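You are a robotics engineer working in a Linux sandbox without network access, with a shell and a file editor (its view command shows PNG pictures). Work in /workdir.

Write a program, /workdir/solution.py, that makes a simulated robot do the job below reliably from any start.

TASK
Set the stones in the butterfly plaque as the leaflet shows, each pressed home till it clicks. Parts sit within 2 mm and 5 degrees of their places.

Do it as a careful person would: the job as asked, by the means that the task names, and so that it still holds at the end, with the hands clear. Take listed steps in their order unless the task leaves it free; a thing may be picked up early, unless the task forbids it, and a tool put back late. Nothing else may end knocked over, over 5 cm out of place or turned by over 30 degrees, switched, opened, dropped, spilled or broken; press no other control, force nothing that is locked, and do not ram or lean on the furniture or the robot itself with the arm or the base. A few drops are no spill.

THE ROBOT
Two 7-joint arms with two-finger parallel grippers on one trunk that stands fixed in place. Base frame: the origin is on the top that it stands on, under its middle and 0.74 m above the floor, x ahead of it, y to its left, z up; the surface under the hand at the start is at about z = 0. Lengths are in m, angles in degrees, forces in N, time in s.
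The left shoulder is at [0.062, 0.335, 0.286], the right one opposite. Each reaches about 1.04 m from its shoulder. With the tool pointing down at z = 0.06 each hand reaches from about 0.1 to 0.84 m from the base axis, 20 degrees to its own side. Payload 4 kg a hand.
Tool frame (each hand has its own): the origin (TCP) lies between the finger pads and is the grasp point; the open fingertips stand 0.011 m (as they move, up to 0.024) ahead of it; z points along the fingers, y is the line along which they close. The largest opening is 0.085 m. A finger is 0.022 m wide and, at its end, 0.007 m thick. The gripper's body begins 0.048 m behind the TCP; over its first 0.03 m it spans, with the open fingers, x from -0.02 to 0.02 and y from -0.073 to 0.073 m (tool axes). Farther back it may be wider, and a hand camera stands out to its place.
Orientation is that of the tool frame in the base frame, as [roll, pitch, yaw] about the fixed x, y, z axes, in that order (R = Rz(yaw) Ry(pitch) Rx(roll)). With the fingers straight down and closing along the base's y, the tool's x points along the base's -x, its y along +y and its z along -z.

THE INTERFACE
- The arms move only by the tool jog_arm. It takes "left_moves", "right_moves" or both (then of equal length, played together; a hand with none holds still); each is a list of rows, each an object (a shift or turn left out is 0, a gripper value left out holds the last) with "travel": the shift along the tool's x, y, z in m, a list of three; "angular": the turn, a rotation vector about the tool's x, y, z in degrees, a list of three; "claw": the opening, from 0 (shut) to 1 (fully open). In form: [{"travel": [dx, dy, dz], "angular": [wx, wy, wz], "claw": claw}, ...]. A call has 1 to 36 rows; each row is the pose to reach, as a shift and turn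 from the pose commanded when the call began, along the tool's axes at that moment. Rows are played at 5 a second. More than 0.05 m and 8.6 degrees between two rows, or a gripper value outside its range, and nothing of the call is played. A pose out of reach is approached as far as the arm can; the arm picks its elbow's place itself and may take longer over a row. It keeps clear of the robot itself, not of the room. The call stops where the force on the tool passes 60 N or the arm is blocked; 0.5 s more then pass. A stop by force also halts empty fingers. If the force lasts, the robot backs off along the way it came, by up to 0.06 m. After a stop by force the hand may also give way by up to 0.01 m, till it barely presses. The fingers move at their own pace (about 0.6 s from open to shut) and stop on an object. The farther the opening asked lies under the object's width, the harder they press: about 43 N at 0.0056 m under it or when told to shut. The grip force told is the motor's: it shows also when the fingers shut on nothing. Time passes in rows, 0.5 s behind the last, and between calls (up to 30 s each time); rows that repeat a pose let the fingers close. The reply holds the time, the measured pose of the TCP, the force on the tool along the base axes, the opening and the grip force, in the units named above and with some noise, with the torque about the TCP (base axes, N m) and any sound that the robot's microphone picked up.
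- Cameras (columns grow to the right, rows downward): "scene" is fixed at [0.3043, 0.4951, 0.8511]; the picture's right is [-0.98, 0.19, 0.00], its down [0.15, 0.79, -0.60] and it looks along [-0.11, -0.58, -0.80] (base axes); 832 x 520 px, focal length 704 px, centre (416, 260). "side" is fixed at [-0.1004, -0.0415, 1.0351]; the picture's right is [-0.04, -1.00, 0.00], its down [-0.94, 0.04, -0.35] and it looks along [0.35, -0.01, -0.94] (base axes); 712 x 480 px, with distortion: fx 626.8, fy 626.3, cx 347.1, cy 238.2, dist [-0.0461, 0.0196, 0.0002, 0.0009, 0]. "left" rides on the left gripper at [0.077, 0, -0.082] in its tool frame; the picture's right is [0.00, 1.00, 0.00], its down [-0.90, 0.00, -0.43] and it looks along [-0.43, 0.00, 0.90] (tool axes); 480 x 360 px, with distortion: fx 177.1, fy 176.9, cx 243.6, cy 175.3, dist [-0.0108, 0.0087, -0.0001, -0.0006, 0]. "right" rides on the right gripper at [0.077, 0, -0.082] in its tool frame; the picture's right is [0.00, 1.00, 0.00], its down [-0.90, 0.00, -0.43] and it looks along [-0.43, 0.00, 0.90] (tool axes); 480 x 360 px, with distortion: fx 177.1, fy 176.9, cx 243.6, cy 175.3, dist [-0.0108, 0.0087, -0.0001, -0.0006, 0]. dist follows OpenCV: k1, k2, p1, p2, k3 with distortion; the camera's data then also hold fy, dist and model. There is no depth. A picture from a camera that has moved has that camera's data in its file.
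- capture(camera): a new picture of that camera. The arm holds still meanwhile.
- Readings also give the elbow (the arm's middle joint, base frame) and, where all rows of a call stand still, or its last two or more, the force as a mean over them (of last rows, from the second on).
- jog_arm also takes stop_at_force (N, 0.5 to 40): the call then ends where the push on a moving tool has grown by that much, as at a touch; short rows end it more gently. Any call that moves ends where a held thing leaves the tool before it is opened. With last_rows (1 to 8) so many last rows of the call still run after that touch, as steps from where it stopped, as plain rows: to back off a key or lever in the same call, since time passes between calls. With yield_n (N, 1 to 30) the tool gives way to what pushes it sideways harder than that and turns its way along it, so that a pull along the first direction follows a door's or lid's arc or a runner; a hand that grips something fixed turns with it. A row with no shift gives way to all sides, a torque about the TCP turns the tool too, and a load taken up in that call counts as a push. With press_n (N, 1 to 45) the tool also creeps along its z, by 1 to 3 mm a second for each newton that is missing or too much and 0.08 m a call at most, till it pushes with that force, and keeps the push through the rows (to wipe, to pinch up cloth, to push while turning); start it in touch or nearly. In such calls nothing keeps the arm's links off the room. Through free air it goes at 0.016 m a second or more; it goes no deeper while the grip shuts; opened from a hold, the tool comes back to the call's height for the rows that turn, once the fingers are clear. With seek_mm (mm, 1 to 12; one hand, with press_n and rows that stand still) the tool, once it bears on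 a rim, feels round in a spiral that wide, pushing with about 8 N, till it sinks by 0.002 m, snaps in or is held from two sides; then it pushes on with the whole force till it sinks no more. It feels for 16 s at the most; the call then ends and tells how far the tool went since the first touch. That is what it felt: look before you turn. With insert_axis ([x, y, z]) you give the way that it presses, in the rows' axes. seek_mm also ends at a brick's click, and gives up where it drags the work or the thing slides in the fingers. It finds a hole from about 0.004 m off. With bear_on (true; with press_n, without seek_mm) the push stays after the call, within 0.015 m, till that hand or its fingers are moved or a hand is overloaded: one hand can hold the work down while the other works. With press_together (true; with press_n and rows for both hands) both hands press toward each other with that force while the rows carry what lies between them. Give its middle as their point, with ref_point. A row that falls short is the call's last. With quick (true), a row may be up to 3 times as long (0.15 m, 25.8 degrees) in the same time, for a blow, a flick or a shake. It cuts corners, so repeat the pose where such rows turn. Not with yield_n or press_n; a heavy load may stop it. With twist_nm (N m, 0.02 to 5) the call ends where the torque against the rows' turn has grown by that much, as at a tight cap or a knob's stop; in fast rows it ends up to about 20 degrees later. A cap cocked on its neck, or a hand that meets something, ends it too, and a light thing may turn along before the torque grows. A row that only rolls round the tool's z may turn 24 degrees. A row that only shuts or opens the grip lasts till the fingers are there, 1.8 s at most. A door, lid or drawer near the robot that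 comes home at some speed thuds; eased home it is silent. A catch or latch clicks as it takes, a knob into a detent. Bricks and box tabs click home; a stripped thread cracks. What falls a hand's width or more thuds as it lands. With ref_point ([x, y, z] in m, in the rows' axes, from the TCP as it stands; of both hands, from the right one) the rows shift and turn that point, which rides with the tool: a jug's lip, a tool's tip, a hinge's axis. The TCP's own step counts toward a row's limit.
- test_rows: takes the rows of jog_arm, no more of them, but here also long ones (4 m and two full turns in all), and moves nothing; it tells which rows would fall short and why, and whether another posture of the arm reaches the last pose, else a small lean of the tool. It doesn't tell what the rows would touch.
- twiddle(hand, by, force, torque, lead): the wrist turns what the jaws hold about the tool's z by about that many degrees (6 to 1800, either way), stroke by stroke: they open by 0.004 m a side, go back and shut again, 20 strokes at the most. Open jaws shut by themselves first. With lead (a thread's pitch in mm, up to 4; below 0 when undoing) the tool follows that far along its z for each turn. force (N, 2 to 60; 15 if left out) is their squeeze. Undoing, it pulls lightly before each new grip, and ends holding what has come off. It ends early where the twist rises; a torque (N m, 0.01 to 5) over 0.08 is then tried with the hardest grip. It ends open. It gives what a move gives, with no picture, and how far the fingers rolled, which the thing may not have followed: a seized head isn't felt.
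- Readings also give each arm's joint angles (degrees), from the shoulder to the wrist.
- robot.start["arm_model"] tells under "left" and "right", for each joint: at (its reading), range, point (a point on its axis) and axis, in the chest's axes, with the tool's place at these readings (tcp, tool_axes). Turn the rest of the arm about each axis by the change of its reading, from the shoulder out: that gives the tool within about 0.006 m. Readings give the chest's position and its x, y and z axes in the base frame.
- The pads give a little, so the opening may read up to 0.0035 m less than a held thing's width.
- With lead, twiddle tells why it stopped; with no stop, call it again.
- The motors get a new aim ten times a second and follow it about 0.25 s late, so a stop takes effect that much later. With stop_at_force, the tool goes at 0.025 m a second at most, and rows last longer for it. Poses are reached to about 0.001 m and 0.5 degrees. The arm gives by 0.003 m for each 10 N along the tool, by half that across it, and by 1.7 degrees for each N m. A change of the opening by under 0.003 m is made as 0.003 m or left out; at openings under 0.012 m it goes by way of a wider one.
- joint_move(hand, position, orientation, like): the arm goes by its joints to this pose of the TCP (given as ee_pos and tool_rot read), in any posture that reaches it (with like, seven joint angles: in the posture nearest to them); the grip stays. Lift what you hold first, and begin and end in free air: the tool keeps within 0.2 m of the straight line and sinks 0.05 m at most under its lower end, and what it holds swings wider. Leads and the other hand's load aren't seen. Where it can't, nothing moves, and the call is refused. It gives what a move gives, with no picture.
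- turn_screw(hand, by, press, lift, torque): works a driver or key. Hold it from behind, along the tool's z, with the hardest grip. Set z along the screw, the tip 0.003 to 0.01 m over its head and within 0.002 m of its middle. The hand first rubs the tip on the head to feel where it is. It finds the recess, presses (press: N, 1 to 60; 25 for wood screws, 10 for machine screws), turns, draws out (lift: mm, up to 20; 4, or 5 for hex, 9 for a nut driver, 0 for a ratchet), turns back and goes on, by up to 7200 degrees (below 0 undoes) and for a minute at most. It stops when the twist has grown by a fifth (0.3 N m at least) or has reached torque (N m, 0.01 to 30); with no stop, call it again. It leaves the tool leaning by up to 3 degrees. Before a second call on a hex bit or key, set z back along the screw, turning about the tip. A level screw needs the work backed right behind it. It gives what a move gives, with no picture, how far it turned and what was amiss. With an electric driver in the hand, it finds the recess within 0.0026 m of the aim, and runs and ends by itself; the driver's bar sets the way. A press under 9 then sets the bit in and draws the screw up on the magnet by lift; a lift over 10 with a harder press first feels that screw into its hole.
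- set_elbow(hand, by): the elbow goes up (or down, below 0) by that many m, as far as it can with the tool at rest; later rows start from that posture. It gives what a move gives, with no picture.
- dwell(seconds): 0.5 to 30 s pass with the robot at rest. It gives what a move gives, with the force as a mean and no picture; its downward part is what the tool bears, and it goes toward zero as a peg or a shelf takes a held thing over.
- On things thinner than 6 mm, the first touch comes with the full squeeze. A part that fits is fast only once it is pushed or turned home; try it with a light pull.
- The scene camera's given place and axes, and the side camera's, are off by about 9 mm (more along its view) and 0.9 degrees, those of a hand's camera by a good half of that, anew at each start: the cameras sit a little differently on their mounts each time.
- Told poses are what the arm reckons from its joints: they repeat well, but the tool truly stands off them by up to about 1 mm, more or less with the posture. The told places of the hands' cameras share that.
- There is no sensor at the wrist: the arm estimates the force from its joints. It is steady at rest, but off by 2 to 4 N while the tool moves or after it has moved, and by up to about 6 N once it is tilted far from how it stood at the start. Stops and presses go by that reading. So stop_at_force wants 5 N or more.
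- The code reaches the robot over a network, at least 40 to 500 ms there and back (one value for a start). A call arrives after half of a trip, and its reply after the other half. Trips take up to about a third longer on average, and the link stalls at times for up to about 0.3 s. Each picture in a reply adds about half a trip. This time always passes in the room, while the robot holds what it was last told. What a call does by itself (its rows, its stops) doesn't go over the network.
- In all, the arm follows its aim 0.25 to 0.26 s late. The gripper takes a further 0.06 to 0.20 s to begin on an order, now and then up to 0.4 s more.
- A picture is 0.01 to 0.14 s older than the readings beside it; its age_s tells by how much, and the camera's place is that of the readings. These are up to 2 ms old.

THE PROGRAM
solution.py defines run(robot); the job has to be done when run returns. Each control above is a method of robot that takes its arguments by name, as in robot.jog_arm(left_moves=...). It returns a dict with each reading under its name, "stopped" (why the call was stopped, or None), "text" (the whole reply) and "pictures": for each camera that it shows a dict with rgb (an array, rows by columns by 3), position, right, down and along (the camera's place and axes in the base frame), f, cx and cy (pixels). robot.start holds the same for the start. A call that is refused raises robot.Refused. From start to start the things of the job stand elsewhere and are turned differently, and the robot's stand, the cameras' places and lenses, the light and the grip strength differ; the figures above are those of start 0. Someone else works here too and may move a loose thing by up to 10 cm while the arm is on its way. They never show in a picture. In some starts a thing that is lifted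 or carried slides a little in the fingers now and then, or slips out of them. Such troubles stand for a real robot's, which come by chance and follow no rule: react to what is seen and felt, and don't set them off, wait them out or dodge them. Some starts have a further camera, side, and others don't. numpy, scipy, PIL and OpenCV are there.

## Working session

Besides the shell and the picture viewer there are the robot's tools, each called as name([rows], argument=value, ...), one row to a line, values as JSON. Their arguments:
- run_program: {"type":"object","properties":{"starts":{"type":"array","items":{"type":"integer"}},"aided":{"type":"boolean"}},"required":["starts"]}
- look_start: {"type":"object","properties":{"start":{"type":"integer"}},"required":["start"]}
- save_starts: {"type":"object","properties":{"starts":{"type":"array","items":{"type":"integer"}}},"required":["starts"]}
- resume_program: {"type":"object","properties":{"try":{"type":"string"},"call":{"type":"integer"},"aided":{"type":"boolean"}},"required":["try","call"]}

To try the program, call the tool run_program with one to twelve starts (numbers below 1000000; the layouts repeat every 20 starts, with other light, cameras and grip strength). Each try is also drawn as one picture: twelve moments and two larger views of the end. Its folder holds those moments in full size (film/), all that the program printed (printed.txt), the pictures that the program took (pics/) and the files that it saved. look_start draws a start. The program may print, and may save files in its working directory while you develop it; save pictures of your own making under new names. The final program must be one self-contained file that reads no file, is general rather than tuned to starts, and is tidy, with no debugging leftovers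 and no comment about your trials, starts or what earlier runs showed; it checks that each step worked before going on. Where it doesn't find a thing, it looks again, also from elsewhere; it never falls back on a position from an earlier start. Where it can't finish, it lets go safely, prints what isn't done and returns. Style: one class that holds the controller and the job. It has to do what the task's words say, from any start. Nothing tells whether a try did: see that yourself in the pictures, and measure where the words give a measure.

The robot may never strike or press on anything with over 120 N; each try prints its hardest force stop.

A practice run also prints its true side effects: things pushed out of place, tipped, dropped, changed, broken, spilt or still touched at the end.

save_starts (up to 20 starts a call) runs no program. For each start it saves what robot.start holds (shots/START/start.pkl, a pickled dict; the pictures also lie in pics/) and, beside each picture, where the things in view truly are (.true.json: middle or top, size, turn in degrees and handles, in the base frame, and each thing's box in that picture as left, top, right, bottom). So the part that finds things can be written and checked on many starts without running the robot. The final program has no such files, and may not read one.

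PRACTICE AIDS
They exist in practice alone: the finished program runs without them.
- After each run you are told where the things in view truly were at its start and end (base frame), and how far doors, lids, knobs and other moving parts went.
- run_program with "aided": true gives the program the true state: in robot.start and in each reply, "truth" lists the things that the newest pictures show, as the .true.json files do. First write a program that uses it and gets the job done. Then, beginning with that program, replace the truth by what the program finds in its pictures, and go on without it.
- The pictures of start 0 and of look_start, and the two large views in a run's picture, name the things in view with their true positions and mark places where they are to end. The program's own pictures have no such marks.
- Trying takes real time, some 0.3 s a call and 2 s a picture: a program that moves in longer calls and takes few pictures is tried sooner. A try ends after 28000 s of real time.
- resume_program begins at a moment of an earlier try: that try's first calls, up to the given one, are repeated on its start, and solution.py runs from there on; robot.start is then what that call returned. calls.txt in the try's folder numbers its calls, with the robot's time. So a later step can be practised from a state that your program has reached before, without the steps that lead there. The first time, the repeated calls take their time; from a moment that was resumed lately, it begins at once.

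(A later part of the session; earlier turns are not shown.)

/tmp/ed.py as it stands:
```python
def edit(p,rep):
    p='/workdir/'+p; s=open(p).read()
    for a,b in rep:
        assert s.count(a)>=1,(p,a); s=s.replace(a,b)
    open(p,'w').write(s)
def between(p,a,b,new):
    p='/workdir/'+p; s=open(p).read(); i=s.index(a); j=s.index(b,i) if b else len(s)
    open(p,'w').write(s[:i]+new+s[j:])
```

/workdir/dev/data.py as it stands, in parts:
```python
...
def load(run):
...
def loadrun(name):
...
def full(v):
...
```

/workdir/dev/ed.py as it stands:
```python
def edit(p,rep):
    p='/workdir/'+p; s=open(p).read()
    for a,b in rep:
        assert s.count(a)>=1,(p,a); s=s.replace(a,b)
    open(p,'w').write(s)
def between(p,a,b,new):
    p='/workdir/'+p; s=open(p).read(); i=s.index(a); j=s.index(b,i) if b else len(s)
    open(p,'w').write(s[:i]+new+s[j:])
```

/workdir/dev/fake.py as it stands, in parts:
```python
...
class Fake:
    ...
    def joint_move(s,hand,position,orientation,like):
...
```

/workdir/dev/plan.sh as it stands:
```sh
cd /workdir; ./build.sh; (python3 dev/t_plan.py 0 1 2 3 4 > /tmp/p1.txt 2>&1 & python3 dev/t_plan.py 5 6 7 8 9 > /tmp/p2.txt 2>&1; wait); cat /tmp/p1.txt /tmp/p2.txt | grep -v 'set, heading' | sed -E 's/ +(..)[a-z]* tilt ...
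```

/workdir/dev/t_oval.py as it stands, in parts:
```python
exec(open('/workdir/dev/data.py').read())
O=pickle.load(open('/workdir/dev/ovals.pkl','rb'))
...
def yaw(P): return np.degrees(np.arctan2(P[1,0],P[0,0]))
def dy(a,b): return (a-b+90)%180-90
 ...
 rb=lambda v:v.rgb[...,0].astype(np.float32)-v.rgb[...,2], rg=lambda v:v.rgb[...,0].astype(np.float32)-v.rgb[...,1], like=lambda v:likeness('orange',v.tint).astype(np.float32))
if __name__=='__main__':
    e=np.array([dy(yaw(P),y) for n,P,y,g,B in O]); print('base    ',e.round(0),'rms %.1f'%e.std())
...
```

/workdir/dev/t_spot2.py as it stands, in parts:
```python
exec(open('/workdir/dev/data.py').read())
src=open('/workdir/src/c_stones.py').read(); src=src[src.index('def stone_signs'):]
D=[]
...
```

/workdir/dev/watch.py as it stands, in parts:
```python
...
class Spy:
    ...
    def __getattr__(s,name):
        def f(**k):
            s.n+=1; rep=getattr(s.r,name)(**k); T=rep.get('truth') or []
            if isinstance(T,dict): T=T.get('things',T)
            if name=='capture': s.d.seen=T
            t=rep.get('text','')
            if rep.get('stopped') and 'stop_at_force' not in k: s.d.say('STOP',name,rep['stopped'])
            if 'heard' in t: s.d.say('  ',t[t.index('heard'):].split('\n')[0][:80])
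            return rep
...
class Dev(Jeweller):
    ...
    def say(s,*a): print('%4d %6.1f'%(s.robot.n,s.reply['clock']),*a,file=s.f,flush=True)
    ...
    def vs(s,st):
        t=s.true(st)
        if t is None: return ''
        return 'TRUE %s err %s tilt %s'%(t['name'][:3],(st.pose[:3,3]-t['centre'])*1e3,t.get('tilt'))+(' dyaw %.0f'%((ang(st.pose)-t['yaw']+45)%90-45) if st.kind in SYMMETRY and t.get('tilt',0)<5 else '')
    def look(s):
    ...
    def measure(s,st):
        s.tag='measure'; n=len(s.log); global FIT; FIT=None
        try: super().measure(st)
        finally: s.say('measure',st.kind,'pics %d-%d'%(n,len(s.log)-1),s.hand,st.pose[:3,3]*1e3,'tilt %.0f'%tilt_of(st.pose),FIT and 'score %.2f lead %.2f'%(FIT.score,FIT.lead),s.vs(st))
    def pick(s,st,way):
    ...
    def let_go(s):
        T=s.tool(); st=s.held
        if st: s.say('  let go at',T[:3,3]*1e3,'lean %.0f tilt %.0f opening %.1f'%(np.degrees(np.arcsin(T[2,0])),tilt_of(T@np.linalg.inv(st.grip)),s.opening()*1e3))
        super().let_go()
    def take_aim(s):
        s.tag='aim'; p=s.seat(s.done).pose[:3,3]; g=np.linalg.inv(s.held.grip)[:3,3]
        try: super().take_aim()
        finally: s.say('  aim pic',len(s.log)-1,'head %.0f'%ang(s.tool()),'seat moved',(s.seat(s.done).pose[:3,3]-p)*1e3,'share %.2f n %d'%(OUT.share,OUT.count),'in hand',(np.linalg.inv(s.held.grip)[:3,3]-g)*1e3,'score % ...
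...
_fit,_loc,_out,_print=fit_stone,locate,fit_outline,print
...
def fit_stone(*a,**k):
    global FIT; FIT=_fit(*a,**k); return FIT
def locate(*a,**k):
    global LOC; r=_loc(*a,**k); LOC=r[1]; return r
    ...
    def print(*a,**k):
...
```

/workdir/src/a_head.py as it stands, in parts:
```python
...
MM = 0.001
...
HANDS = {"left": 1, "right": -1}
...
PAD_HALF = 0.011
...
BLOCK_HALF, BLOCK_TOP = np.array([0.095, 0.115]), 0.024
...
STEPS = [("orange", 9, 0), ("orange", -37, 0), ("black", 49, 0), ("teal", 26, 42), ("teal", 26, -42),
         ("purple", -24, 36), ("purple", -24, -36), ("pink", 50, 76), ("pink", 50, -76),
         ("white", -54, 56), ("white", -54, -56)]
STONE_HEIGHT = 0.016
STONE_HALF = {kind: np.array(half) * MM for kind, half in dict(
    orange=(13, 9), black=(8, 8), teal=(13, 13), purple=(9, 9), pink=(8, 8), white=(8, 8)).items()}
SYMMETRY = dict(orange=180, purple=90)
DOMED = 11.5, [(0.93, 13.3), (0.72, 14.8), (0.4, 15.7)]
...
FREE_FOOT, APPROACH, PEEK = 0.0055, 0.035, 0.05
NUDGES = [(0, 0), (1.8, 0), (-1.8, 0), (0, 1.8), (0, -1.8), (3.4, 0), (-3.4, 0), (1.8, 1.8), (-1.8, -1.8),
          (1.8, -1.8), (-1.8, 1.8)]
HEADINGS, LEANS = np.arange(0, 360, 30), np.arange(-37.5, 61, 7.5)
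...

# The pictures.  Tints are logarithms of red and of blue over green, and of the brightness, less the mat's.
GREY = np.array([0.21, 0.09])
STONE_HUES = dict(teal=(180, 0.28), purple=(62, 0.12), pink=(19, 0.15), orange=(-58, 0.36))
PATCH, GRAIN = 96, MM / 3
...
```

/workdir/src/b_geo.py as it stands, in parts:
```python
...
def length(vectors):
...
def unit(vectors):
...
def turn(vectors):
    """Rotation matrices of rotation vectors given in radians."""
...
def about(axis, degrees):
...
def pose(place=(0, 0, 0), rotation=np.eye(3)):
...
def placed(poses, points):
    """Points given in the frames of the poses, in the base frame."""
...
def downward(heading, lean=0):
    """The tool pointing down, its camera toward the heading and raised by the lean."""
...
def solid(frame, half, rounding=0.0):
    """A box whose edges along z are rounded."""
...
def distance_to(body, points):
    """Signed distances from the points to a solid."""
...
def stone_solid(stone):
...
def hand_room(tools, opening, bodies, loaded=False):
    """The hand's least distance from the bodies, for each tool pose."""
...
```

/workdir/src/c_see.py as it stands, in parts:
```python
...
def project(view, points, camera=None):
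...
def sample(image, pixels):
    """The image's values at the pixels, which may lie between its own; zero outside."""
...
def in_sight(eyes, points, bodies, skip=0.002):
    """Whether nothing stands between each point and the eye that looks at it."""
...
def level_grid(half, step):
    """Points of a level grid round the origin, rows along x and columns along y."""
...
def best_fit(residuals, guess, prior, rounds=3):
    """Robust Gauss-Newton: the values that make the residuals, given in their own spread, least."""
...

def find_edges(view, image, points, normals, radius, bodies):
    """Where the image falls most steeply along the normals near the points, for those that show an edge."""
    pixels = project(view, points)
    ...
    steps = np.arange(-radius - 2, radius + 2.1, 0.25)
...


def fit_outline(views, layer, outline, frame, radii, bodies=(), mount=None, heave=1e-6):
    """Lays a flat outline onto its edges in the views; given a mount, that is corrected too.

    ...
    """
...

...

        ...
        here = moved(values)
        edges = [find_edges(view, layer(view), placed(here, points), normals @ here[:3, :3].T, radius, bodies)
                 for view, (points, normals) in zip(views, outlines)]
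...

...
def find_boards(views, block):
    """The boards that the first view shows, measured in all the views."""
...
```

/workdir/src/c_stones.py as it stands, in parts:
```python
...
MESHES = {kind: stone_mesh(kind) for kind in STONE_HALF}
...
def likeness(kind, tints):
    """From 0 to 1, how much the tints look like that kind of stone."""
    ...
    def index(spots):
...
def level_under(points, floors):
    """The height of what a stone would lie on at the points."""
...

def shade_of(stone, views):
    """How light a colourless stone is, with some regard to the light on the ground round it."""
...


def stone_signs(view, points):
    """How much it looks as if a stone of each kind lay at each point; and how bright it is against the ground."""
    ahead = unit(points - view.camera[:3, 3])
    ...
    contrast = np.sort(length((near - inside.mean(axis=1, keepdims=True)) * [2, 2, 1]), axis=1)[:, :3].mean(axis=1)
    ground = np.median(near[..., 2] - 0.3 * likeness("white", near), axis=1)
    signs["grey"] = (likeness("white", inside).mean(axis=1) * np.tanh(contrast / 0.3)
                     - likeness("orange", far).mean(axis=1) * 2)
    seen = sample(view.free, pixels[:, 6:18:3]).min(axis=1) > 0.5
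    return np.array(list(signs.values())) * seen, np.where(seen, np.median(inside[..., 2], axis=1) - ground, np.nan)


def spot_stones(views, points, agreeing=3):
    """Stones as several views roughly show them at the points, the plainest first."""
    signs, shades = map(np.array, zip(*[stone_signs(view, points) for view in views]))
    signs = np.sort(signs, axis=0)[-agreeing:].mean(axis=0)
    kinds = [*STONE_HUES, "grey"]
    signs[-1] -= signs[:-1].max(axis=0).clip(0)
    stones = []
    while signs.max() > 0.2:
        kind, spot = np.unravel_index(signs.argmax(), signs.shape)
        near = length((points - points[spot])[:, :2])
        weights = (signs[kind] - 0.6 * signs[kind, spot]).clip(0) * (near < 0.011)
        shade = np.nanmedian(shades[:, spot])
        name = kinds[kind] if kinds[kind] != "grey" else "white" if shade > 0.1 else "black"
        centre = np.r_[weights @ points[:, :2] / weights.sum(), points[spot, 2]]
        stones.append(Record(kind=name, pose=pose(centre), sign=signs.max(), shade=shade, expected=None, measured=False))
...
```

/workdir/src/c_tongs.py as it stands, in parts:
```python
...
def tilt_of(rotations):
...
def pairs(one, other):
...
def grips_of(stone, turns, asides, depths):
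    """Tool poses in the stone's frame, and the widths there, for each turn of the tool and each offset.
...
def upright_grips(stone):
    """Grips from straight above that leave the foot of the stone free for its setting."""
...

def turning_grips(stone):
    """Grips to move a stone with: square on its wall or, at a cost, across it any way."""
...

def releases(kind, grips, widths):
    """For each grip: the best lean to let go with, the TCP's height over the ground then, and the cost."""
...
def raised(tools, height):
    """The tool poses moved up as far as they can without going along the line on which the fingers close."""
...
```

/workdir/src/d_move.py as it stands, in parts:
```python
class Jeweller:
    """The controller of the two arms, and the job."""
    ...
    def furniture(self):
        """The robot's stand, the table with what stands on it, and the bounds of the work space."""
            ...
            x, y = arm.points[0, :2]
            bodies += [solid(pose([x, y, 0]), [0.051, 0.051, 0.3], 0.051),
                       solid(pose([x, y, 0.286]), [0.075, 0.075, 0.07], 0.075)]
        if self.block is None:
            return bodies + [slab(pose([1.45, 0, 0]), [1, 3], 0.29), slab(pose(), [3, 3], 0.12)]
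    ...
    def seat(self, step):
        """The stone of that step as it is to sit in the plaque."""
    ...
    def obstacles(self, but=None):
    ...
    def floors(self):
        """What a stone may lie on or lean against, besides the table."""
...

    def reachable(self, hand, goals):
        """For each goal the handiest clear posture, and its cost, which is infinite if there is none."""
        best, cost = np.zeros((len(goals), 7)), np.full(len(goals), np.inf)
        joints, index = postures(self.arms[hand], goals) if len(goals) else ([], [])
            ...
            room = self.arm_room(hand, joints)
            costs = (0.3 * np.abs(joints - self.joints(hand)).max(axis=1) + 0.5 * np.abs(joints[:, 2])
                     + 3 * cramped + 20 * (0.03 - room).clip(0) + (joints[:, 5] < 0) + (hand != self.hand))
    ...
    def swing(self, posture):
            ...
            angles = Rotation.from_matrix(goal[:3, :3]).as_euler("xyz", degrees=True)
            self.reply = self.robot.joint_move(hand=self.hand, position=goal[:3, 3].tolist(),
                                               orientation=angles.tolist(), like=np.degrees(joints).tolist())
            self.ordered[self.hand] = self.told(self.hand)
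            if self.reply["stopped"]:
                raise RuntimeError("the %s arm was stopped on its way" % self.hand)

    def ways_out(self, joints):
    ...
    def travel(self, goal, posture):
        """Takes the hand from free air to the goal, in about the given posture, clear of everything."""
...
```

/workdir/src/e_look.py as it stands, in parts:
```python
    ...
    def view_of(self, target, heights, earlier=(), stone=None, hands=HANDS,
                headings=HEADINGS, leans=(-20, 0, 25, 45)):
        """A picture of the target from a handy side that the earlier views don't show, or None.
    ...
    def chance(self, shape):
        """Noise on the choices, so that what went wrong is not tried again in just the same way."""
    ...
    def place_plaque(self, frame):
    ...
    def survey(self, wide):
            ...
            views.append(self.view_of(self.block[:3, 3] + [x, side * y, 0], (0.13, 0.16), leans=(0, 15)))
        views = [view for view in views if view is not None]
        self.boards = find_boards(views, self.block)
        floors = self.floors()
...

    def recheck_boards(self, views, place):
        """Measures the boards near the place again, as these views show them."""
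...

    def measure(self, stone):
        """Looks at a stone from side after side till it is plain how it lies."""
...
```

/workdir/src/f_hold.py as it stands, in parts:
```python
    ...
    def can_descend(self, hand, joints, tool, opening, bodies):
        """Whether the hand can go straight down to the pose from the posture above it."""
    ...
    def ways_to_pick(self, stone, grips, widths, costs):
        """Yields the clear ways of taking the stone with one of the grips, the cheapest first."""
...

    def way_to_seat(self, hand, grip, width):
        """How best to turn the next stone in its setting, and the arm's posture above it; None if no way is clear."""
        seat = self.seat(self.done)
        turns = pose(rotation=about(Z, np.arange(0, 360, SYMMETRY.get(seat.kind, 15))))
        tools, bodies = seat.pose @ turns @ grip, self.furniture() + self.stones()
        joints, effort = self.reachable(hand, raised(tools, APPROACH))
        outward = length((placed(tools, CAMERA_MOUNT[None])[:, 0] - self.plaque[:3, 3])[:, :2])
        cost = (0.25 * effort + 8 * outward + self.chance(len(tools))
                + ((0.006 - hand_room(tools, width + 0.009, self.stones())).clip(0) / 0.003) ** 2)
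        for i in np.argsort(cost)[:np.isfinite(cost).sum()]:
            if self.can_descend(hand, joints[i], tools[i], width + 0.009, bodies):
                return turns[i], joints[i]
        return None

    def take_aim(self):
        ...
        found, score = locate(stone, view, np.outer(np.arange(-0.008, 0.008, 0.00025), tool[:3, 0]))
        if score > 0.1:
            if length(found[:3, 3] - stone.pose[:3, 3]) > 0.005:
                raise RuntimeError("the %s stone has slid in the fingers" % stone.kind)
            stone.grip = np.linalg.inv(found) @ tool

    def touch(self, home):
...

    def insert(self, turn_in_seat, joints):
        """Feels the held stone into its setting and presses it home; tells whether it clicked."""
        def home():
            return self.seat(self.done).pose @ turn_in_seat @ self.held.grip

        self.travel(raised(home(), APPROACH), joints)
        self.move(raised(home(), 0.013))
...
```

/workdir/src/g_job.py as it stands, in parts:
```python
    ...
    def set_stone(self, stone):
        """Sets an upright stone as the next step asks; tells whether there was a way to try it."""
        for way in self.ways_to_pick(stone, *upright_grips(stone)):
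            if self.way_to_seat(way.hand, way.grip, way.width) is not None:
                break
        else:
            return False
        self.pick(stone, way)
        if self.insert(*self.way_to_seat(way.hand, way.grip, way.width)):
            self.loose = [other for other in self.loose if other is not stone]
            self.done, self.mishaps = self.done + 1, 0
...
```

```bash
cd /workdir && sed -n 14,24p runs/011_start3/calls.txt | cut -c1-330; grep -n -i "short" runs/01*/calls.txt | head -5 | cut -c1-300; cat runs/010_start31/log.txt | sed -n 50,140p | grep -v "located\|descend\|heard\|press\|let go\|survey" | cut -c1-170
```

```text
14 36.7 s jog_arm
15 38.9 s jog_arm
16 41.8 s joint_move
17 44.6 s joint_move
18 46.2 s jog_arm
19 46.4 s test_rows
20 51.2 s jog_arm
21 52.5 s jog_arm
22 53.3 s jog_arm
23 55.8 s joint_move
24 57.0 s jog_arm
 457  813.6 measure black pics 150-153 right [236.2 230.7  18.6] tilt 90 score 0.44 lead 0.11 TRUE bla err [0.2 1.7 0.6] tilt 90
 457  813.6 pick right head 135 lean -7 slope 0 alpha 82 w 16.0 gap 8 u 2.0 v 3.0 cost 2.35
 485  877.7 measure black pics 155-158 right [ 303.4 -190.    18.4] tilt 0 score 0.35 lead 0.13 TRUE bla err [0.4 0.  0.4] tilt 0
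 485  877.7 pick right head 130 lean 0 slope 0 alpha 0 w 16.0 gap 8 u 0.0 v 2.5 cost 0.32
 496  897.9   aim pic 160 head 180 seat moved [-0.3 -0.5  0.2] share 1.00 n 207 in hand [0. 0. 0.] score 0.07 TRUE bla err [0.7 0.9 0.2] tilt 0
 498  901.5   touch 5.1 [ 0.7 -0.2] [0.1 0.6 1.1]
 501  905.7   touch 5.3 [-0.4  1. ] [0.3 0.6 1.5]
 504  910.9   touch 2.0 [ 0.2 -0.2] [0.1 1.5 2.7]
 520  929.3 measure teal pics 161-163 right [278.4 272.8  18. ] tilt 0 score 0.53 lead 0.24 TRUE tea err [-0.6  0.8  0. ] tilt 0
 520  929.3 pick right head 54 lean 0 slope 0 alpha 0 w 26.0 gap 8 u -0.0 v 2.5 cost 0.04
 531  947.6   aim pic 165 head -120 seat moved [ 0.2  0.  -0.1] share 0.99 n 157 in hand [-0. -0.  0.] score 0.32 TRUE tea err [-0.   1.4  0.7] tilt 0
 533  951.2   touch 1.6 [-0.   0.2] [0.2 1.2 2. ]
 552  977.5 measure teal pics 166-168 right [ 285.6 -130.4   18. ] tilt 0 score 0.51 lead 0.22 TRUE tea err [-0.4  0.6  0. ] tilt 0
 552  977.5 pick right head 8 lean 0 slope 0 alpha 0 w 26.0 gap 8 u -0.0 v 2.5 cost 0.11
 560  987.2 STOP joint_move stopped (right hand): the held thing left the tool; the commanded pose is now the measured one
 560  991.9 !! Step 5: the right arm was stopped on its way
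 616 1089.8 measure teal pics 187-193 right [288.6 -96.5  13.2] tilt 90 score 0.45 lead 0.05 TRUE tea err [-0.4  0.5  0.2] tilt 90
 616 1089.8 pick left head -101 lean -7 slope -15 alpha 82 w 26.0 gap 8 u 6.0 v 3.0 cost 2.81
 641 1147.2 measure teal pics 195-197 left [ 160.5 -168.8    7.8] tilt 0 score 0.65 lead 0.27 TRUE tea err [ 0.5 -0.8 -0.2] tilt 0
 641 1147.2 pick left head -53 lean 0 slope 0 alpha 0 w 26.0 gap 8 u 0.0 v 2.5 cost 0.08
 651 1163.5   aim pic 199 head 105 seat moved [ 1.1 -2.4  0.2] share 1.00 n 138 in hand [0.7 0.  0. ] score 0.22 TRUE tea err [ 1.  -0.9  0.9] tilt 1
 653 1167.6   touch 1.5 [ 0.2 -0.2] [-1.5  0.9  1.2]
 670 1193.0 measure purple pics 200-202 left [344.  248.1  18.2] tilt 0 score 0.85 lead 0.41 TRUE pur err [ 1.  -0.9  0.2] tilt 0 dyaw 1
 670 1193.0 pick left head 31 lean 0 slope 0 alpha 0 w 18.0 gap 8 u -0.0 v 2.5 cost 0.15
 681 1209.6   aim pic 204 head -90 seat moved [-0.3  0.3 -0.3] share 0.99 n 147 in hand [-0.2 -0.   0. ] score 0.32 TRUE pur err [ 0.8 -1.2  0.6] tilt 0 dyaw 0
 683 1213.6   touch 1.4 [ 0.2 -1.2] [-0.7  0.5  1.1]
 696 1230.0 measure purple pics 205-207 left [ 237.  -241.6   11.3] tilt 35 score 0.99 lead 0.35 TRUE pur err [ 0.  -0.6  0.3] tilt 36
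 696 1230.0 pick left head -72 lean 3 slope 0 alpha 38 w 18.0 gap 8 u 6.0 v 6.0 cost 0.64
 717 1267.7 measure purple pics 209-211 left [ 279.3 -190.7   18.4] tilt 0 score 0.97 lead 0.67 TRUE pur err [ 1.3 -0.7  0.4] tilt 0 dyaw -0
 717 1267.7 pick left head -150 lean 0 slope 0 alpha 0 w 18.0 gap 8 u 0.0 v 2.5 cost 0.04
 728 1292.6   aim pic 213 head 90 seat moved [ 1.  -0.6 -0.1] share 0.99 n 145 in hand [ 1.3  0.  -0. ] score 0.22 TRUE pur err [ 0.9 -0.7  1.3] tilt 0 dyaw -0
 730 1296.2   touch 2.4 [-0.2  0.1] [-0.3  1.9  1.9]
 746 1317.7 measure pink pics 214-216 left [326.5 208.2  18.5] tilt 0 score 0.46 lead 0.16 TRUE pin err [ 0.5 -0.8  0.5] tilt 0
 746 1317.7 pick left head -24 lean 0 slope 0 alpha 0 w 16.0 gap 8 u -0.0 v 2.5 cost 0.14
 754 1328.3 STOP joint_move stopped (left hand): the held thing left the tool; the commanded pose is now the measured one
 754 1330.8 !! Step 8: the left arm was stopped on its way
 804 1410.4 measure pink pics 235-238 left [336.1 156.    8.8] tilt 135 score 0.46 lead 0.23 TRUE pin err [ 1.1 -1.   0.8] tilt 135
 804 1410.4 pick left head 94 lean 7 slope -0 alpha -128 w 16.0 gap 8 u 6.0 v 0.0 cost 4.89
 826 1457.2 measure pink pics 240-242 left [ 319.2 -191.3   18.7] tilt 90 score 0.70 lead 0.26 TRUE pin err [ 1.2 -0.3  0.7] tilt 90
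```

```bash
cd /workdir && cat > /tmp/e.py <<'EOF'
exec(open('/workdir/dev/ed.py').read())
between('src/c_see.py','def find_edges','def fit_outline','''def find_edges(view, image, pixels, across, radius):
    """Where the image falls most steeply on lines across the pixels, and how steeply: 0 where it shows no edge."""
    steps = np.arange(-radius - 2, radius + 2.1, 0.25)
    lines = pixels[:, None] + steps[:, None] * across[:, None]
    fall = -4 * ndimage.gaussian_filter1d(sample(image, lines), 3, order=1)[:, 7:-7]
    peak = 1 + fall[:, 1:-1].argmax(axis=1)
    before, top, after = np.take_along_axis(fall, peak[:, None] + [-1, 0, 1], axis=1).T
    offset = steps[peak + 7] + 0.125 * (before - after) / np.minimum(before - 2 * top + after, -1e-6)
    seen = sample(view.free, lines).min(axis=1) > 0.99
    return pixels + offset[:, None] * across, top * (top >= np.maximum(before, after)), seen


def square_to(runs, outward):
    """Unit vectors in the picture that stand square to the runs, on their outward sides."""
    across = unit(runs) @ [[0, 1], [-1, 0]]
    return across * np.sign((outward * across).sum(axis=1))[:, None]


def level_edges(view, image, points, normals, radius, bodies):
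    """For the points of a level outline: which show an edge, its pixels and way, and how many are in sight."""
    pixels, along, outward = project(view, points + MM * np.array([0 * normals, np.cross(normals, Z), normals]))
    across = square_to(along - pixels, outward - pixels)
    pixels, steepness, seen = find_edges(view, image, pixels, across, radius)
    seen &= in_sight(view.camera[:3, 3], points, bodies)
    found = seen & (steepness > 2)
    return found, pixels[found], across[found], seen.sum()


''')
edit('src/c_see.py',[("edges = [find_edges(view, layer(view)","edges = [level_edges(view, layer(view)")])
edit('src/c_stones.py',[("def shade_of(",'''def oval_twist(stone, views, bodies):
    """By how many degrees an upright oval stone is turned against its pose, from its outline in all the views.

    In each view the outline may besides be shifted and swollen a little.
    """
    share, height = np.array([(0.94, 0), (1, 0.8), (1, DOMED[0]), *DOMED[1]]).T
    ring = about(Z, np.arange(0, 360, 3))[..., 0] * [*STONE_HALF[stone.kind], 0]
    surface = (share[:, None, None] * ring + (height[:, None, None] * MM - STONE_HEIGHT / 2) * Z).reshape(-1, 3)

    def shown(values, i, points):
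        turned = placed(stone.pose, points @ turn(-values[0] * Z))
        return project(views[i], turned) + values[1 + 3 * i:3 + 3 * i]

    def edges_in(i, view):
        pixels = shown(values, i, surface)
        hull = cv2.convexHull(pixels.astype(np.float32), returnPoints=False)[:, 0]
        hull = np.r_[hull, hull[0]]
        reach = np.r_[0, length(np.diff(pixels[hull], axis=0)).cumsum()]
        points = np.stack([np.interp(np.arange(reach[-1]), reach, part) for part in surface[hull].T], -1)
        pixels = shown(values, i, points)
        across = square_to(np.gradient(pixels, axis=0), pixels - pixels.mean(axis=0))
        warmth = view.rgb[..., 0].astype(np.float32) - view.rgb[..., 2]
        pixels, steepness, seen = find_edges(view, warmth, pixels, across, radius)
        seen &= steepness > 0.25 * np.median(steepness)
        seen &= in_sight(view.camera[:3, 3], placed(stone.pose, points), bodies)
        return points[seen], pixels[seen], across[seen]

    def residuals(values):
        return np.concatenate([((shown(values, i, points) - pixels) * across).sum(axis=1) + values[3 + 3 * i]
                               for i, (points, pixels, across) in enumerate(edges)]) / (0.3 * radius)

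    values = np.zeros(1 + 3 * len(views))
    for radius in (2, 1.5, 1):
        edges = [edges_in(i, view) for i, view in enumerate(views)]
        values = best_fit(residuals, values, np.r_[0.2, [1.5, 1.5, 0.3] * len(views)])
    return np.degrees(values[0])


def shade_of(''')])
EOF
python3 /tmp/e.py; cat > dev/t_oval2.py <<'EOF'
exec(open('/workdir/dev/t_oval.py').read().split("if __name__")[0])
import time; t=time.time()
for k in (3,4,7):
    e=np.array([dy(yaw(P)+oval_twist(Record(kind='orange',pose=P),g[:k],B),y) for n,P,y,g,B in O]); print(k,e.round(1),'rms %.1f'%np.sqrt((e**2).mean()))
print([len(o[3]) for o in O],time.time()-t)
EOF
export OMP_NUM_THREADS=1 OPENBLAS_NUM_THREADS=1; python3 dev/t_oval2.py
```

```text
3 [-0.6 -1.6 -3.7  0.1  0.2  0.6 -0.3 -1.1  0.6  2.7  0.6  1.1 -0.9  0.4  1.3  3.4 -0.2] rms 1.6
4 [-0.8 -1.5 -2.6 -1.   0.3  0.8  0.2 -0.8  0.6  0.8  0.6  1.1 -0.9  0.4  1.3  3.4  0.7] rms 1.3
7 [-0.7 -1.3 -1.3 -1.2  0.7  0.9  0.  -1.1  0.4  0.3  0.6  1.1 -0.9  0.4  1.3  3.4  0.7] rms 1.2
[6, 6, 6, 6, 6, 6, 6, 6, 6, 7, 3, 3, 3, 3, 3, 3, 4] 2.8234291076660156
```

```bash
cd /workdir && cat > dev/t_survey.py <<'EOF'
exec(open('/workdir/dev/data.py').read())
import itertools,time,re
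def surveys(name):
    V=loadrun(name)
    for k,g in itertools.groupby(V,key=lambda v:v.tag[:2]):
        g=list(g)
        if k[0]=='survey' and len(g)>6: yield k[1],g
def jew(name,g,done):
    st=pickle.load(open('/workdir/shots/%d/start.pkl'%(int(name.split('start')[1])%20),'rb')); st.pop('pictures')
    d=Jeweller(Record(start=st)); d.place_plaque(g[-1].plaque); d.done=done
    t=[t for v in g for t in v.truth if t['name'].endswith('leaflet')][0]; c=t['centre']; d.leaflet=pose([c[0],c[1],0],about(Z,t['yaw']+90))@pose([-.097,0,0])
    return d
def truth(g):
    T=[]
    for v in g[::-1]:
        for t in v.truth:
            if t['name'].endswith(' stone') and all(length(np.subtract(t['centre'],o['centre']))>.005 for o in T): T.append(t)
    return T
if __name__=='__main__':
  for name,ks in [('010_start31',(0,1,2,3,6)),('010_start23',(1,)),('010_start25',(0,))]:
    for i,(done,g) in enumerate(surveys(name)):
        if i not in ks: continue
        d=jew(name,g,done); views=[full(v) for v in g]; wide=len(g)>12; T=truth(g); t0=time.time()
        d.boards=find_boards(views,d.block); floors=d.floors()
        points = level_grid((0.26, 0.45) if wide else (0.18, 0.36), 0.003).reshape(-1, 3) + d.block[:3, 3]
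        points[:, 2] = level_under(points, floors[:-1]) + 0.009
        taken = d.furniture() + [stone_solid(d.seat(step)) for step in range(d.done)]
        free = np.min([distance_to(body, points) for body in taken], axis=0) > 0.005
        found = spot_stones(views, points[free & (wide | (points[:, 2] < BLOCK_TOP))])
        print('==',name,i,done,len(found),'%.1fs'%(time.time()-t0)); out=[]
        for s in found[:22]:
            c=s.pose[:3,3]; bodies=d.furniture()
            def cost(v): return length(v.camera[:3,3]-c)+(sample(v.free,project(v,c[None]))[0]<.9)+(not in_sight(v.camera[:3,3],c[None],bodies,.01)[0])
            vs=sorted(views,key=cost)[:4]; f=fit_stone(s.kind,c,vs,floors); t=min(T,key=lambda t:length(f.pose[:3,3]-t['centre'])); e=length(f.pose[:3,3]-t['centre'])*1e3
            out.append('%s%s %.1f/%.2f'%(s.kind[:2],'' if e<5 and t['name'][:2]==s.kind[:2] else '[%s %d]'%(t['name'][:2],e),s.sign,f.score)+(' sh%.2f'%shade_of(f,vs) if s.kind not in STONE_HUES else ''))
        print('  ',' | '.join(out),'%.1fs'%(time.time()-t0))
EOF
export OMP_NUM_THREADS=1 OPENBLAS_NUM_THREADS=1; python3 dev/t_survey.py
```

```text
== 010_start31 0 0 83 1.2s
   te 1.0/0.48 | te 1.0/0.28 | pu 1.0/0.37 | pu 1.0/0.42 | pi 1.0/0.41 | pi 1.0/0.29 | or 1.0/0.29 | wh 0.9/0.39 sh0.59 | or 0.9/0.34 | bl 0.8/0.09 sh-0.62 | wh 0.8/0.43 sh0.67 | pu 0.6/0.12 | wh 0.6/0.10 sh0.45 | wh[te 21] 0.6/-0.05 sh-0.07 | wh[te 22] 0.5/-0.07 sh0.20 | bl[pi 23] 0.5/-0.03 sh0.29 | wh[pi 22] 0.5/0.06 sh0.14 | bl 0.5/0.08 sh-0.81 | wh[pi 16] 0.5/-0.07 sh0.00 | wh[or 47] 0.4/-0.04 sh0.37 | wh[pu 16] 0.4/0.00 sh-0.20 | wh[or 21] 0.4/0.05 sh0.20 15.0s
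== 010_start31 1 2 153 3.7s
   te 1.0/0.43 | te 1.0/0.35 | pu 1.0/0.49 | pu 1.0/0.37 | pi 1.0/0.38 | pi 1.0/0.49 | bl 0.9/0.21 sh-0.66 | wh 0.8/0.34 sh0.63 | bl[te 31] 0.8/-0.03 sh0.08 | wh 0.8/0.37 sh0.64 | wh[te 20] 0.6/0.00 sh0.00 | wh[pi 22] 0.6/0.01 sh0.21 | wh 0.6/0.38 sh0.64 | wh[te 21] 0.6/-0.05 sh0.10 | wh[pu 17] 0.6/-0.04 sh-0.08 | wh[pi 23] 0.5/-0.03 sh0.17 | wh[te 19] 0.5/-0.09 sh-0.17 | wh[wh 17] 0.5/-0.12 sh0.21 | wh 0.5/0.33 sh0.63 | wh[te 18] 0.5/-0.06 sh0.02 | wh[te 18] 0.5/-0.08 sh0.04 | wh[te 21] 0.5/-0.01 sh0.11 18.2s
== 010_start31 2 2 142 3.8s
   te 1.0/0.43 | te 1.0/0.33 | pu 1.0/0.50 | pu 1.0/0.37 | pi 1.0/0.46 | pi 1.0/0.49 | bl 0.9/0.19 sh-0.68 | wh 0.9/0.36 sh0.66 | pu[pu 5] 0.8/0.43 | wh 0.8/0.41 sh0.66 | bl[te 22] 0.8/-0.04 sh0.06 | wh 0.7/0.35 sh0.66 | wh[te 20] 0.6/-0.06 sh-0.06 | wh 0.6/0.04 sh0.54 | bl[te 19] 0.6/-0.04 sh-0.21 | wh[pi 15] 0.5/0.00 sh-0.03 | wh[pu 18] 0.5/-0.06 sh-0.08 | bl[te 246] 0.5/-0.07 sh-0.21 | bl[pi 25] 0.5/-0.02 sh0.25 | wh[te 19] 0.5/-0.10 sh0.11 | wh[te 18] 0.5/-0.08 sh-0.05 | wh[te 66] 0.5/0.03 sh0.20 18.0s
== 010_start31 3 2 142 3.4s
   te 1.0/0.36 | te 1.0/0.32 | pu 1.0/0.52 | pu 1.0/0.42 | pi 1.0/0.41 | pi 1.0/0.40 | wh 0.9/0.33 sh0.60 | bl 0.9/0.17 sh-0.69 | wh 0.9/0.38 sh0.67 | bl[te 13] 0.8/0.02 sh-0.64 | wh 0.7/0.34 sh0.59 | bl[te 20] 0.7/-0.02 sh-0.05 | wh[te 20] 0.6/-0.01 sh-0.26 | wh 0.6/0.37 sh0.67 | wh[pu 18] 0.6/-0.05 sh-0.02 | wh[te 19] 0.6/-0.09 sh-0.05 | bl[bl 7] 0.5/-0.06 sh-0.47 | wh[pi 8] 0.5/-0.03 sh-0.37 | bl[te 247] 0.5/0.01 sh-0.65 | bl[bl 81] 0.5/-0.08 sh0.39 | wh[pi 13] 0.5/0.02 sh0.02 | bl[te 22] 0.5/-0.09 sh-0.30 16.7s
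== 010_start31 6 4 132 3.6s
   te 1.0/0.31 | pu 1.0/0.51 | pu 1.0/0.30 | pi 1.0/0.41 | pi 1.0/0.39 | bl[wh 1] 0.9/0.34 sh0.66 | pu 0.9/0.25 | wh 0.9/0.46 sh0.64 | wh[wh 18] 0.7/-0.02 sh0.21 | wh[pi 22] 0.6/0.00 sh0.18 | wh 0.6/0.33 sh0.66 | wh[pi 15] 0.6/-0.02 sh0.10 | wh[pu 17] 0.5/0.01 sh0.01 | pi 0.5/0.13 | wh[wh 281] 0.5/0.03 sh-0.57 | wh[pu 25] 0.5/-0.05 sh0.18 | wh 0.5/0.05 sh0.57 | wh[wh 96] 0.5/0.06 sh0.23 | bl[or 50] 0.5/-0.06 sh0.13 | wh[wh 68] 0.5/0.03 sh0.19 | wh[pi 17] 0.4/0.05 sh0.23 | bl[bl 26] 0.4/-0.07 sh-0.16 17.2s
== 010_start23 1 0 142 3.1s
   te 1.0/0.74 | te 1.0/0.48 | pu 1.0/0.78 | pu 1.0/0.62 | pi 1.0/0.50 | pi 1.0/0.68 | or 1.0/0.59 | or 1.0/0.42 | bl 1.0/0.24 sh-0.75 | wh 0.9/0.58 sh0.67 | wh 0.9/0.42 sh0.63 | bl[te 19] 0.9/-0.01 sh0.21 | wh[bl 1] 0.7/0.24 sh-0.69 | wh[pu 9] 0.7/0.01 sh-0.50 | wh[te 20] 0.6/-0.05 sh0.14 | pu[pu 7] 0.6/0.04 | wh[te 19] 0.6/-0.01 sh0.22 | wh[pu 15] 0.6/0.00 sh-0.37 | wh[bl 10] 0.6/-0.08 sh-0.56 | or[te 91] 0.6/0.16 | wh[pu 4] 0.5/0.02 sh-0.17 | bl[pi 231] 0.5/-0.03 sh-0.43 16.9s
== 010_start25 0 0 79 1.2s
   te 1.0/0.34 | pu 1.0/0.74 | pu 1.0/0.60 | pi 1.0/0.60 | or 1.0/0.63 | or 1.0/0.42 | pi 1.0/0.53 | wh 0.9/0.62 sh0.68 | wh 0.9/0.54 sh0.66 | bl 0.9/0.18 sh-0.40 | te 0.8/0.34 | bl[te 29] 0.6/-0.08 sh0.01 | wh[pu 3] 0.6/0.07 sh0.08 | wh[pu 3] 0.5/0.07 sh0.07 | bl[pu 7] 0.5/0.01 sh-0.24 | wh[te 24] 0.5/-0.01 sh0.18 | wh[pi 4] 0.5/0.01 sh-0.08 | wh[pu 4] 0.5/-0.00 sh-0.05 | wh[te 29] 0.5/-0.02 sh0.15 | wh[te 14] 0.4/-0.10 sh-0.06 | wh[pu 16] 0.4/-0.03 sh-0.14 | wh[pi 32] 0.4/-0.01 sh0.43 14.6s
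```

```bash
cd /workdir && cat > /tmp/e.py <<'EOF'
exec(open('/workdir/dev/ed.py').read())
# ---- spotting: no shade here
edit('src/c_stones.py',[
('''"""How much it looks as if a stone of each kind lay at each point; and how bright it is against the ground."""''',
 '''"""How much it looks as if a stone of each hue, or a colourless one, lay at each point."""'''),
('''    ground = np.median(near[..., 2] - 0.3 * likeness("white", near), axis=1)
    signs["grey"] =''','''    signs["white"] ='''),
('''                     - likeness("orange", far).mean(axis=1) * 2)''','''                      - likeness("orange", far).mean(axis=1) * 2)'''),
('''    return np.array(list(signs.values())) * seen, np.where(seen, np.median(inside[..., 2], axis=1) - ground, np.nan)
''','''    return np.array(list(signs.values())) * seen
''')])
between('src/c_stones.py','def spot_stones',None,'''def spot_stones(views, points, agreeing=3):
    """Stones as several views roughly show them at the points, the plainest first; black ones count as white."""
    signs = np.sort([stone_signs(view, points) for view in views], axis=0)[-agreeing:].mean(axis=0)
    signs[-1] -= signs[:-1].max(axis=0).clip(0)
    stones = []
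    while signs.max() > 0.2:
        row, spot = np.unravel_index(signs.argmax(), signs.shape)
        kind = [*STONE_HUES, "white"][row]
        weights = (signs[row] - 0.6 * signs.max()).clip(0) * (length((points - points[spot])[:, :2]) < 0.011)
        centre = np.r_[weights @ points[:, :2] / weights.sum(), points[spot, 2]]
        stones.append(Record(kind=kind, pose=pose(centre), credit=signs.max(), expected=None, measured=False))
        signs[:, length((points - centre)[:, :2]) < STONE_HALF[kind].max() + 0.007] = 0
    return stones
''')
between('src/e_look.py','        views = [view for view in views if view is not None]\n','    def recheck_boards','''        self.take_stock([view for view in views if view is not None], wide)

    def take_stock(self, views, wide):
        """Finds the boards and the loose stones in the views, no more of a kind than are still to be set."""
        self.boards, self.loose = find_boards(views, self.block), []
        points = level_grid((0.26, 0.45) if wide else (0.18, 0.36), 0.003).reshape(-1, 3) + self.block[:3, 3]
        points[:, 2] = level_under(points, self.floors()[:-1]) + 0.009
        free = np.min([distance_to(body, points) for body in self.furniture() + self.stones()], axis=0) > 0.005
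        spotted = spot_stones(views, points[free & (wide | (points[:, 2] < BLOCK_TOP))])
        for kinds in [[kind] for kind in STONE_HUES] + [["black", "white"]]:
            wanted = [kind for kind, _, _ in STEPS[self.done:] if kind in kinds]
            stones, kept = [stone for stone in spotted if stone.kind in kinds][:4 * len(wanted)], []
            for stone in stones:
                self.confirm(stone, views)
            for stone in sorted(stones, key=lambda stone: -stone.credit):
                others = [other.pose[:3, 3] for other in self.loose + kept]
                if len(kept) < len(wanted) and all(length(other - stone.pose[:3, 3]) > 0.011 for other in others):
                    kept.append(stone)
            for stone, kind in zip(sorted(kept, key=lambda stone: -stone.shade), wanted[::-1]):
                stone.kind = kind
            self.loose += kept

    def confirm(self, stone, views):
        """Fits a spotted stone to the nearest views that show it, and adds to its credit by how well that goes."""
        centre, bodies = stone.pose[None, :3, 3], self.furniture()

        def hindrance(view):
            eye = view.camera[:3, 3]
            shown = sample(view.free, project(view, centre)) * in_sight(eye, centre, bodies, 0.01)
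            return (length(eye - centre) - shown)[0]

        views = sorted(views, key=hindrance)[:4]
        fit = fit_stone(stone.kind, centre[0], views, self.floors())
        stone.pose, stone.shade = fit.pose, shade_of(fit, views)
        stone.credit += 5 * fit.score - sum(length(fit.pose[:3, 3] - phantom) < 0.012 for phantom in self.phantoms)

''')
between('src/e_look.py','    def measure(self, stone):',None,'''    def add_view(self, views, stone, place):
        """Adds a close view of the stone from a new side; tells whether there was one."""
        view = self.view_of(place, (0.055, 0.075, 0.10), views, stone, [views[0].hand] if views else HANDS)
        views += [view] * (view is not None)
        return view is not None

    def measure(self, stone):
        """Looks at a stone from side after side till it is plain how it lies."""
        views, fit, guess = [], None, stone.pose[:3, 3]
        while len(views) < 7 and self.add_view(views, stone, guess):
            if len(views) == 2:
                points = guess + level_grid([0.024] * 2, 0.002).reshape(-1, 3)
                alike = [other.pose[:3, 3] for other in spot_stones(views, points, 2)
                         if other.kind == stone.kind.replace("black", "white")]
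                if alike:
                    guess = min(alike, key=lambda place: length(place - guess))
                elif stone.kind in STONE_HUES:
                    break
            if len(views) >= 3:
                self.recheck_boards(views, guess)
                fit = fit_stone(stone.kind, guess, views, self.floors(), stone.expected)
                if fit.score < 0.15 or fit.lead > (0.16 if len(views) == 3 else 0.1):
                    break
        if fit is None or fit.score < 0.2:
            self.phantoms.append(stone.pose[:3, 3])
            raise RuntimeError("the %s stone is not where it was seen" % stone.kind)
        stone.pose, stone.measured = fit.pose, True
        if stone.kind not in STONE_HUES:
            stone.kind = "white" if shade_of(stone, views) > -0.16 else "black"
        if stone.kind == "orange" and tilt_of(stone.pose) < 10:
            for _ in range(len(views), 7):
                self.add_view(views, stone, guess)
            stone.pose = stone.pose @ pose(rotation=about(Z, oval_twist(stone, views, self.obstacles(but=stone))))
''')
# ---- grips
between('src/c_tongs.py','def turning_grips','def releases','''def hold_costs(kind, turns, asides, depths):
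    """What speaks against each grip: that the pads touch the stone askew, over little of it, or at their rims."""
    points, (aside, depth) = MESHES[kind].corners @ turns, pairs(asides, depths)
    margins, shares, middles = [], [], []
    for side in (1, -1):
        touched = np.take_along_axis(points, np.argsort(side * points[..., 1:2], axis=1)[:, :36], axis=1)
        gap = np.abs(touched[..., 1:2] - touched[:, :1, 1:2])
        weight = np.exp(-gap / 0.0002) / np.exp(-gap / 0.0002).sum(axis=1, keepdims=True)
        inside = np.minimum(PAD_HALF - np.abs(touched[..., :1] - aside), depth - touched[..., 2:])
        margins.append((inside - 10 * gap).max(axis=1))
        shares.append((weight * (inside > 0.0012)).sum(axis=1))
        middles.append((weight * touched).sum(axis=1))
    skew = length(unit(middles[0] - middles[1])[:, None, ::2])
    margin = np.min(margins, axis=0) / MM - 5 * skew
    cost = 3 * np.exp(-4 * np.min(shares, axis=0)) + 12 * skew + 4 * np.exp(-margin.clip(0) ** 2 / 4)
    return np.where((margin > 0.7) & (skew < 0.45), cost + 0.3 * (aside / 0.008) ** 2, np.inf)


def turning_grips(stone):
    """Grips to move a stone with: square on its wall or, at a cost, level across it any way."""
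    rotation = stone.pose[:3, :3]
    square = downward(*pairs(range(0, 360, 90 if stone.kind in SYMMETRY else 15), np.arange(-180, 180, 7.5)))
    x, y, _ = rotation[:, 2 if np.abs(rotation[2, 2]) < 0.99 else 0]
    level = rotation.T @ downward(*pairs(np.degrees(np.arctan2(y, x)) + np.arange(0, 360, 15), LEANS[::2] + 7.5))
    turns = np.concatenate([square, level])
    lean, slope, upward = (rotation[2] @ turns).T
    keep = (lean > -0.62) & (np.abs(slope) < (0.53 if stone.kind in SYMMETRY else 0.3)) & (upward < -0.48)
    awkward = 4 * slope ** 2 + 0.4 * lean ** 2 + 1.5 * (np.arange(len(turns)) >= len(square))
    offsets = np.arange(-8, 8.1, 1.6) * MM, np.arange(-1.5, 7.6, 1) * MM
    return *grips_of(stone, turns[keep], *offsets), hold_costs(stone.kind, turns[keep], *offsets) + awkward[keep, None]


''')
# ---- moving
edit('src/d_move.py',[
('''            bodies += [solid(pose([x, y, 0]), [0.051, 0.051, 0.3], 0.051),
                       solid(pose([x, y, 0.286]), [0.075, 0.075, 0.07], 0.075)]
''','''            bodies += [solid(pose([x, y, z]), [radius, radius, half], radius)
                       for z, half, radius in ((0, 0.08, 0.057), (0, 0.3, 0.05), (0.286, 0.07, 0.075))]
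'''),
('''    def reachable(self, hand, goals):
        """For each goal the handiest clear posture, and its cost, which is infinite if there is none."""
''','''    def reachable(self, hand, goals, start=None):
        """For each goal the handiest clear posture, and its cost, which is infinite if there is none."""
        start = self.joints(hand) if start is None else start
'''),
('np.abs(joints - self.joints(hand)).max(axis=1)','np.abs(joints - start).max(axis=1)'),
('''            self.reply = self.robot.joint_move(hand=self.hand, position=goal[:3, 3].tolist(),
                                               orientation=angles.tolist(), like=np.degrees(joints).tolist())
''','''            try:
                self.reply = self.robot.joint_move(hand=self.hand, position=goal[:3, 3].tolist(),
                                                   orientation=angles.tolist(), like=np.degrees(joints).tolist())
            except self.robot.Refused:
                raise RuntimeError("the %s arm found no way" % self.hand) from None
'''),
])
edit('src/f_hold.py',[
('''    def way_to_seat(self, hand, grip, width):
        """How best to turn the next stone in its setting, and the arm's posture above it; None if no way is clear."""
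''','''    def way_to_seat(self, way):
        """How best to turn the next stone, picked that way, in its setting; None if no way is clear."""
'''),
('''seat.pose @ turns @ grip, self.furniture() + self.stones()
        joints, effort = self.reachable(hand, raised(tools, APPROACH))
''','''seat.pose @ turns @ way.grip, self.furniture() + self.stones()
        joints, effort = self.reachable(way.hand, raised(tools, APPROACH), way.joints)
'''),
('''        cost = (0.25 * effort + 8 * outward + self.chance(len(tools))
                + ((0.006 - hand_room(tools, width + 0.009, self.stones())).clip(0) / 0.003) ** 2)
''','''        cost = (0.25 * effort + 0.2 * np.abs(joints - way.joints).max(axis=1) + 8 * outward + self.chance(len(tools))
                + ((0.006 - hand_room(tools, way.width + 0.009, self.stones())).clip(0) / 0.003) ** 2)
'''),
('''            if self.can_descend(hand, joints[i], tools[i], width + 0.009, bodies):
                return turns[i], joints[i]
''','''            if self.can_descend(way.hand, joints[i], tools[i], way.width + 0.009, bodies):
                return Record(picking=way, turn=turns[i], joints=joints[i], cost=way.cost + cost[i])
'''),
('''    def insert(self, turn_in_seat, joints):''','''    def insert(self, way):'''),
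('self.seat(self.done).pose @ turn_in_seat @ self.held.grip','self.seat(self.done).pose @ way.turn @ self.held.grip'),
('self.travel(raised(home(), APPROACH), joints)','self.travel(raised(home(), APPROACH), way.joints)'),
('''        if score > 0.1:
            if length(found[:3, 3] - stone.pose[:3, 3]) > 0.005:
                raise RuntimeError("the %s stone has slid in the fingers" % stone.kind)
            stone.grip = np.linalg.inv(found) @ tool
''','''        slid = length(found[:3, 3] - stone.pose[:3, 3]) if score > 0.1 else 0
        if slid > 0.005:
            raise RuntimeError("the %s stone has slid in the fingers" % stone.kind)
        if slid > 0.0015:
            stone.grip = np.linalg.inv(found) @ tool
'''),
])
edit('src/g_job.py',[
('''        for way in self.ways_to_pick(stone, *upright_grips(stone)):
            if self.way_to_seat(way.hand, way.grip, way.width) is not None:
                break
        else:
            return False
        self.pick(stone, way)
        if self.insert(*self.way_to_seat(way.hand, way.grip, way.width)):
''','''        ways = list(filter(None, map(self.way_to_seat, self.ways_to_pick(stone, *upright_grips(stone)))))
        if not ways:
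            return False
        way = min(ways, key=lambda way: way.cost)
        self.pick(stone, way.picking)
        if self.insert(way):
''')])
edit('src/a_head.py',[('''NUDGES = [(0, 0), (1.8, 0), (-1.8, 0), (0, 1.8), (0, -1.8), (3.4, 0), (-3.4, 0), (1.8, 1.8), (-1.8, -1.8),
          (1.8, -1.8), (-1.8, 1.8)]''','''NUDGES = [(0, 0), (1.8, 0), (-1.8, 0), (0, 1.8), (0, -1.8), (0, 0), (3.4, 0), (-3.4, 0), (1.8, 1.8),
          (-1.8, -1.8), (1.8, -1.8), (-1.8, 1.8)]''')])
edit('dev/watch.py',[("u.sign)","u.credit)"),
("            if 'heard' in t:","            if 'short' in t: s.d.say('SHORT',t[max(0,t.index('short')-60):][:160].replace('\\n',' '))\n            if 'heard' in t:"),
("        super().let_go()\n","""        super().let_go()
        if st and s.done and not any(st is o for o in s.loose):
            s.tag='set'; v=s.look(); q=Record(kind=st.kind,pose=T@np.linalg.inv(st.grip)); p,sc=_loc(q,v,level_grid([.003]*2,GRAIN).reshape(-1,3)); k=s.seat(s.done-1); s.say('  SET pic',len(s.log)-1,'score %.2f'%sc,(p[:3,3]-k.pose[:3,3])*1e3,s.vs(k))
"""),
("def locate(*a,**k):","_tw=oval_twist\ndef oval_twist(*a):\n    r=_tw(*a); FIT.twist=r; return r\ndef locate(*a,**k):"),
("FIT and 'score %.2f lead %.2f'%(FIT.score,FIT.lead)","FIT and 'score %.2f lead %.2f'%(FIT.score,FIT.lead)+(' tw %.1f'%FIT.twist if hasattr(FIT,'twist') else '')"),
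("' dyaw %.0f'","' dyaw %.1f'")])
EOF
python3 /tmp/e.py; export OMP_NUM_THREADS=1 OPENBLAS_NUM_THREADS=1; time sh dev/plan.sh
```

```text
 0 or0>0(1.51 @-40,220) or35>0(0.60 @120,-240) bl180>97(4.68 @140,-240) bl90>22(1.79 @140,-240) te0>7(0.56 @40,-200) pu90>90(3.92 @40,-200) pu90>15(1.42 @80,-220) pi90>90(3.31 @40,-200) pi90>22(1.83 @80,-220) wh135>90(3.89 @-0,220) wh90>23(1.73 @-120,220) wh0>0(0.66 @40,-200) done 11 686 
 1 or135>90(3.76 @40,-240) or90>15(1.59 @20,-220) bl90>90(3.35 @-60,200) bl90>23(1.83 @-140,300) te32>0(0.43 @-60,220) wh0>0(0.38 @-60,-220) done 11 472 
 2 or180>90(4.54 @20,240) or90>22(1.61 @20,240) bl180>97(4.68 @20,240) bl90>23(1.73 @-120,280) te37>8(0.52 @-20,220) wh135>90(3.72 @0,180) wh90>22(1.92 @0,200) wh90>90(3.26 @-120,-180) wh90>23(1.73 @-20,-200) done 11 594 
 3 or0>0(4.61 @-40,180) or180>90(4.66 @40,-180) or90>15(1.55 @40,-180) te28>0(0.32 @40,180) pu0>0(0.85 @-20,-200) pi0>0(1.08 @20,200) done 11 497 
 4 or180>90(4.72 @0,-200) or90>15(1.57 @0,-200) bl180>97(4.74 @0,-200) bl90>22(1.79 @0,-200) te36>0(0.74 @-0,-200) pu90>8(1.69 @20,200) pi90>90(3.57 @-20,-200) pi90>23(1.82 @40,-200) wh180>90(5.09 @-20,220) wh90>23(1.77 @-20,220) done 11 585 
 5 or90>22(1.78 @-20,180) te0>0(0.64 @20,-220) ERR no pink stone is in sight done 8 300 
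 6 or90>15(1.45 @20,-180) te36>7(0.45 @20,220) pi90>23(1.74 @-20,220) wh90>90(3.29 @-120,180) wh90>22(1.63 @-140,160) wh90>23(1.98 @-100,-320) done 11 478 
 7 or26>0(1.31 @-60,-200) bl90>22(1.97 @20,220) te34>0(0.48 @100,-240) pu90>90(3.62 @-60,-200) pu90>8(1.39 @40,-200) pi180>97(4.86 @-40,180) pi90>23(1.74 @-40,180) pi90>90(5.11 @-60,-180) pi90>23(1.71 @40,-200) done 11 564 
 8 or90>90(3.78 @100,260) or90>15(1.54 @20,-180) or90>22(1.92 @20,-180) te29>7(0.78 @20,-200) pu0>0(6.86 @20,220) pu90>90(3.58 @20,-200) pu90>8(1.38 @20,220) wh90>23(1.89 @20,-180) done 11 658 
 9 or180>105(9.51 @20,-220) or90>15(5.13 @20,-220) bl180>90(5.10 @40,180) bl90>22(1.74 @40,180) te34>0(0.60 @-60,220) te180>90(4.18 @-60,-220) te90>15(1.24 @20,-220) wh90>30(2.78 @20,-180) done 11 586 
real	3m17.447s
user	5m24.667s
sys	0m20.765s
```

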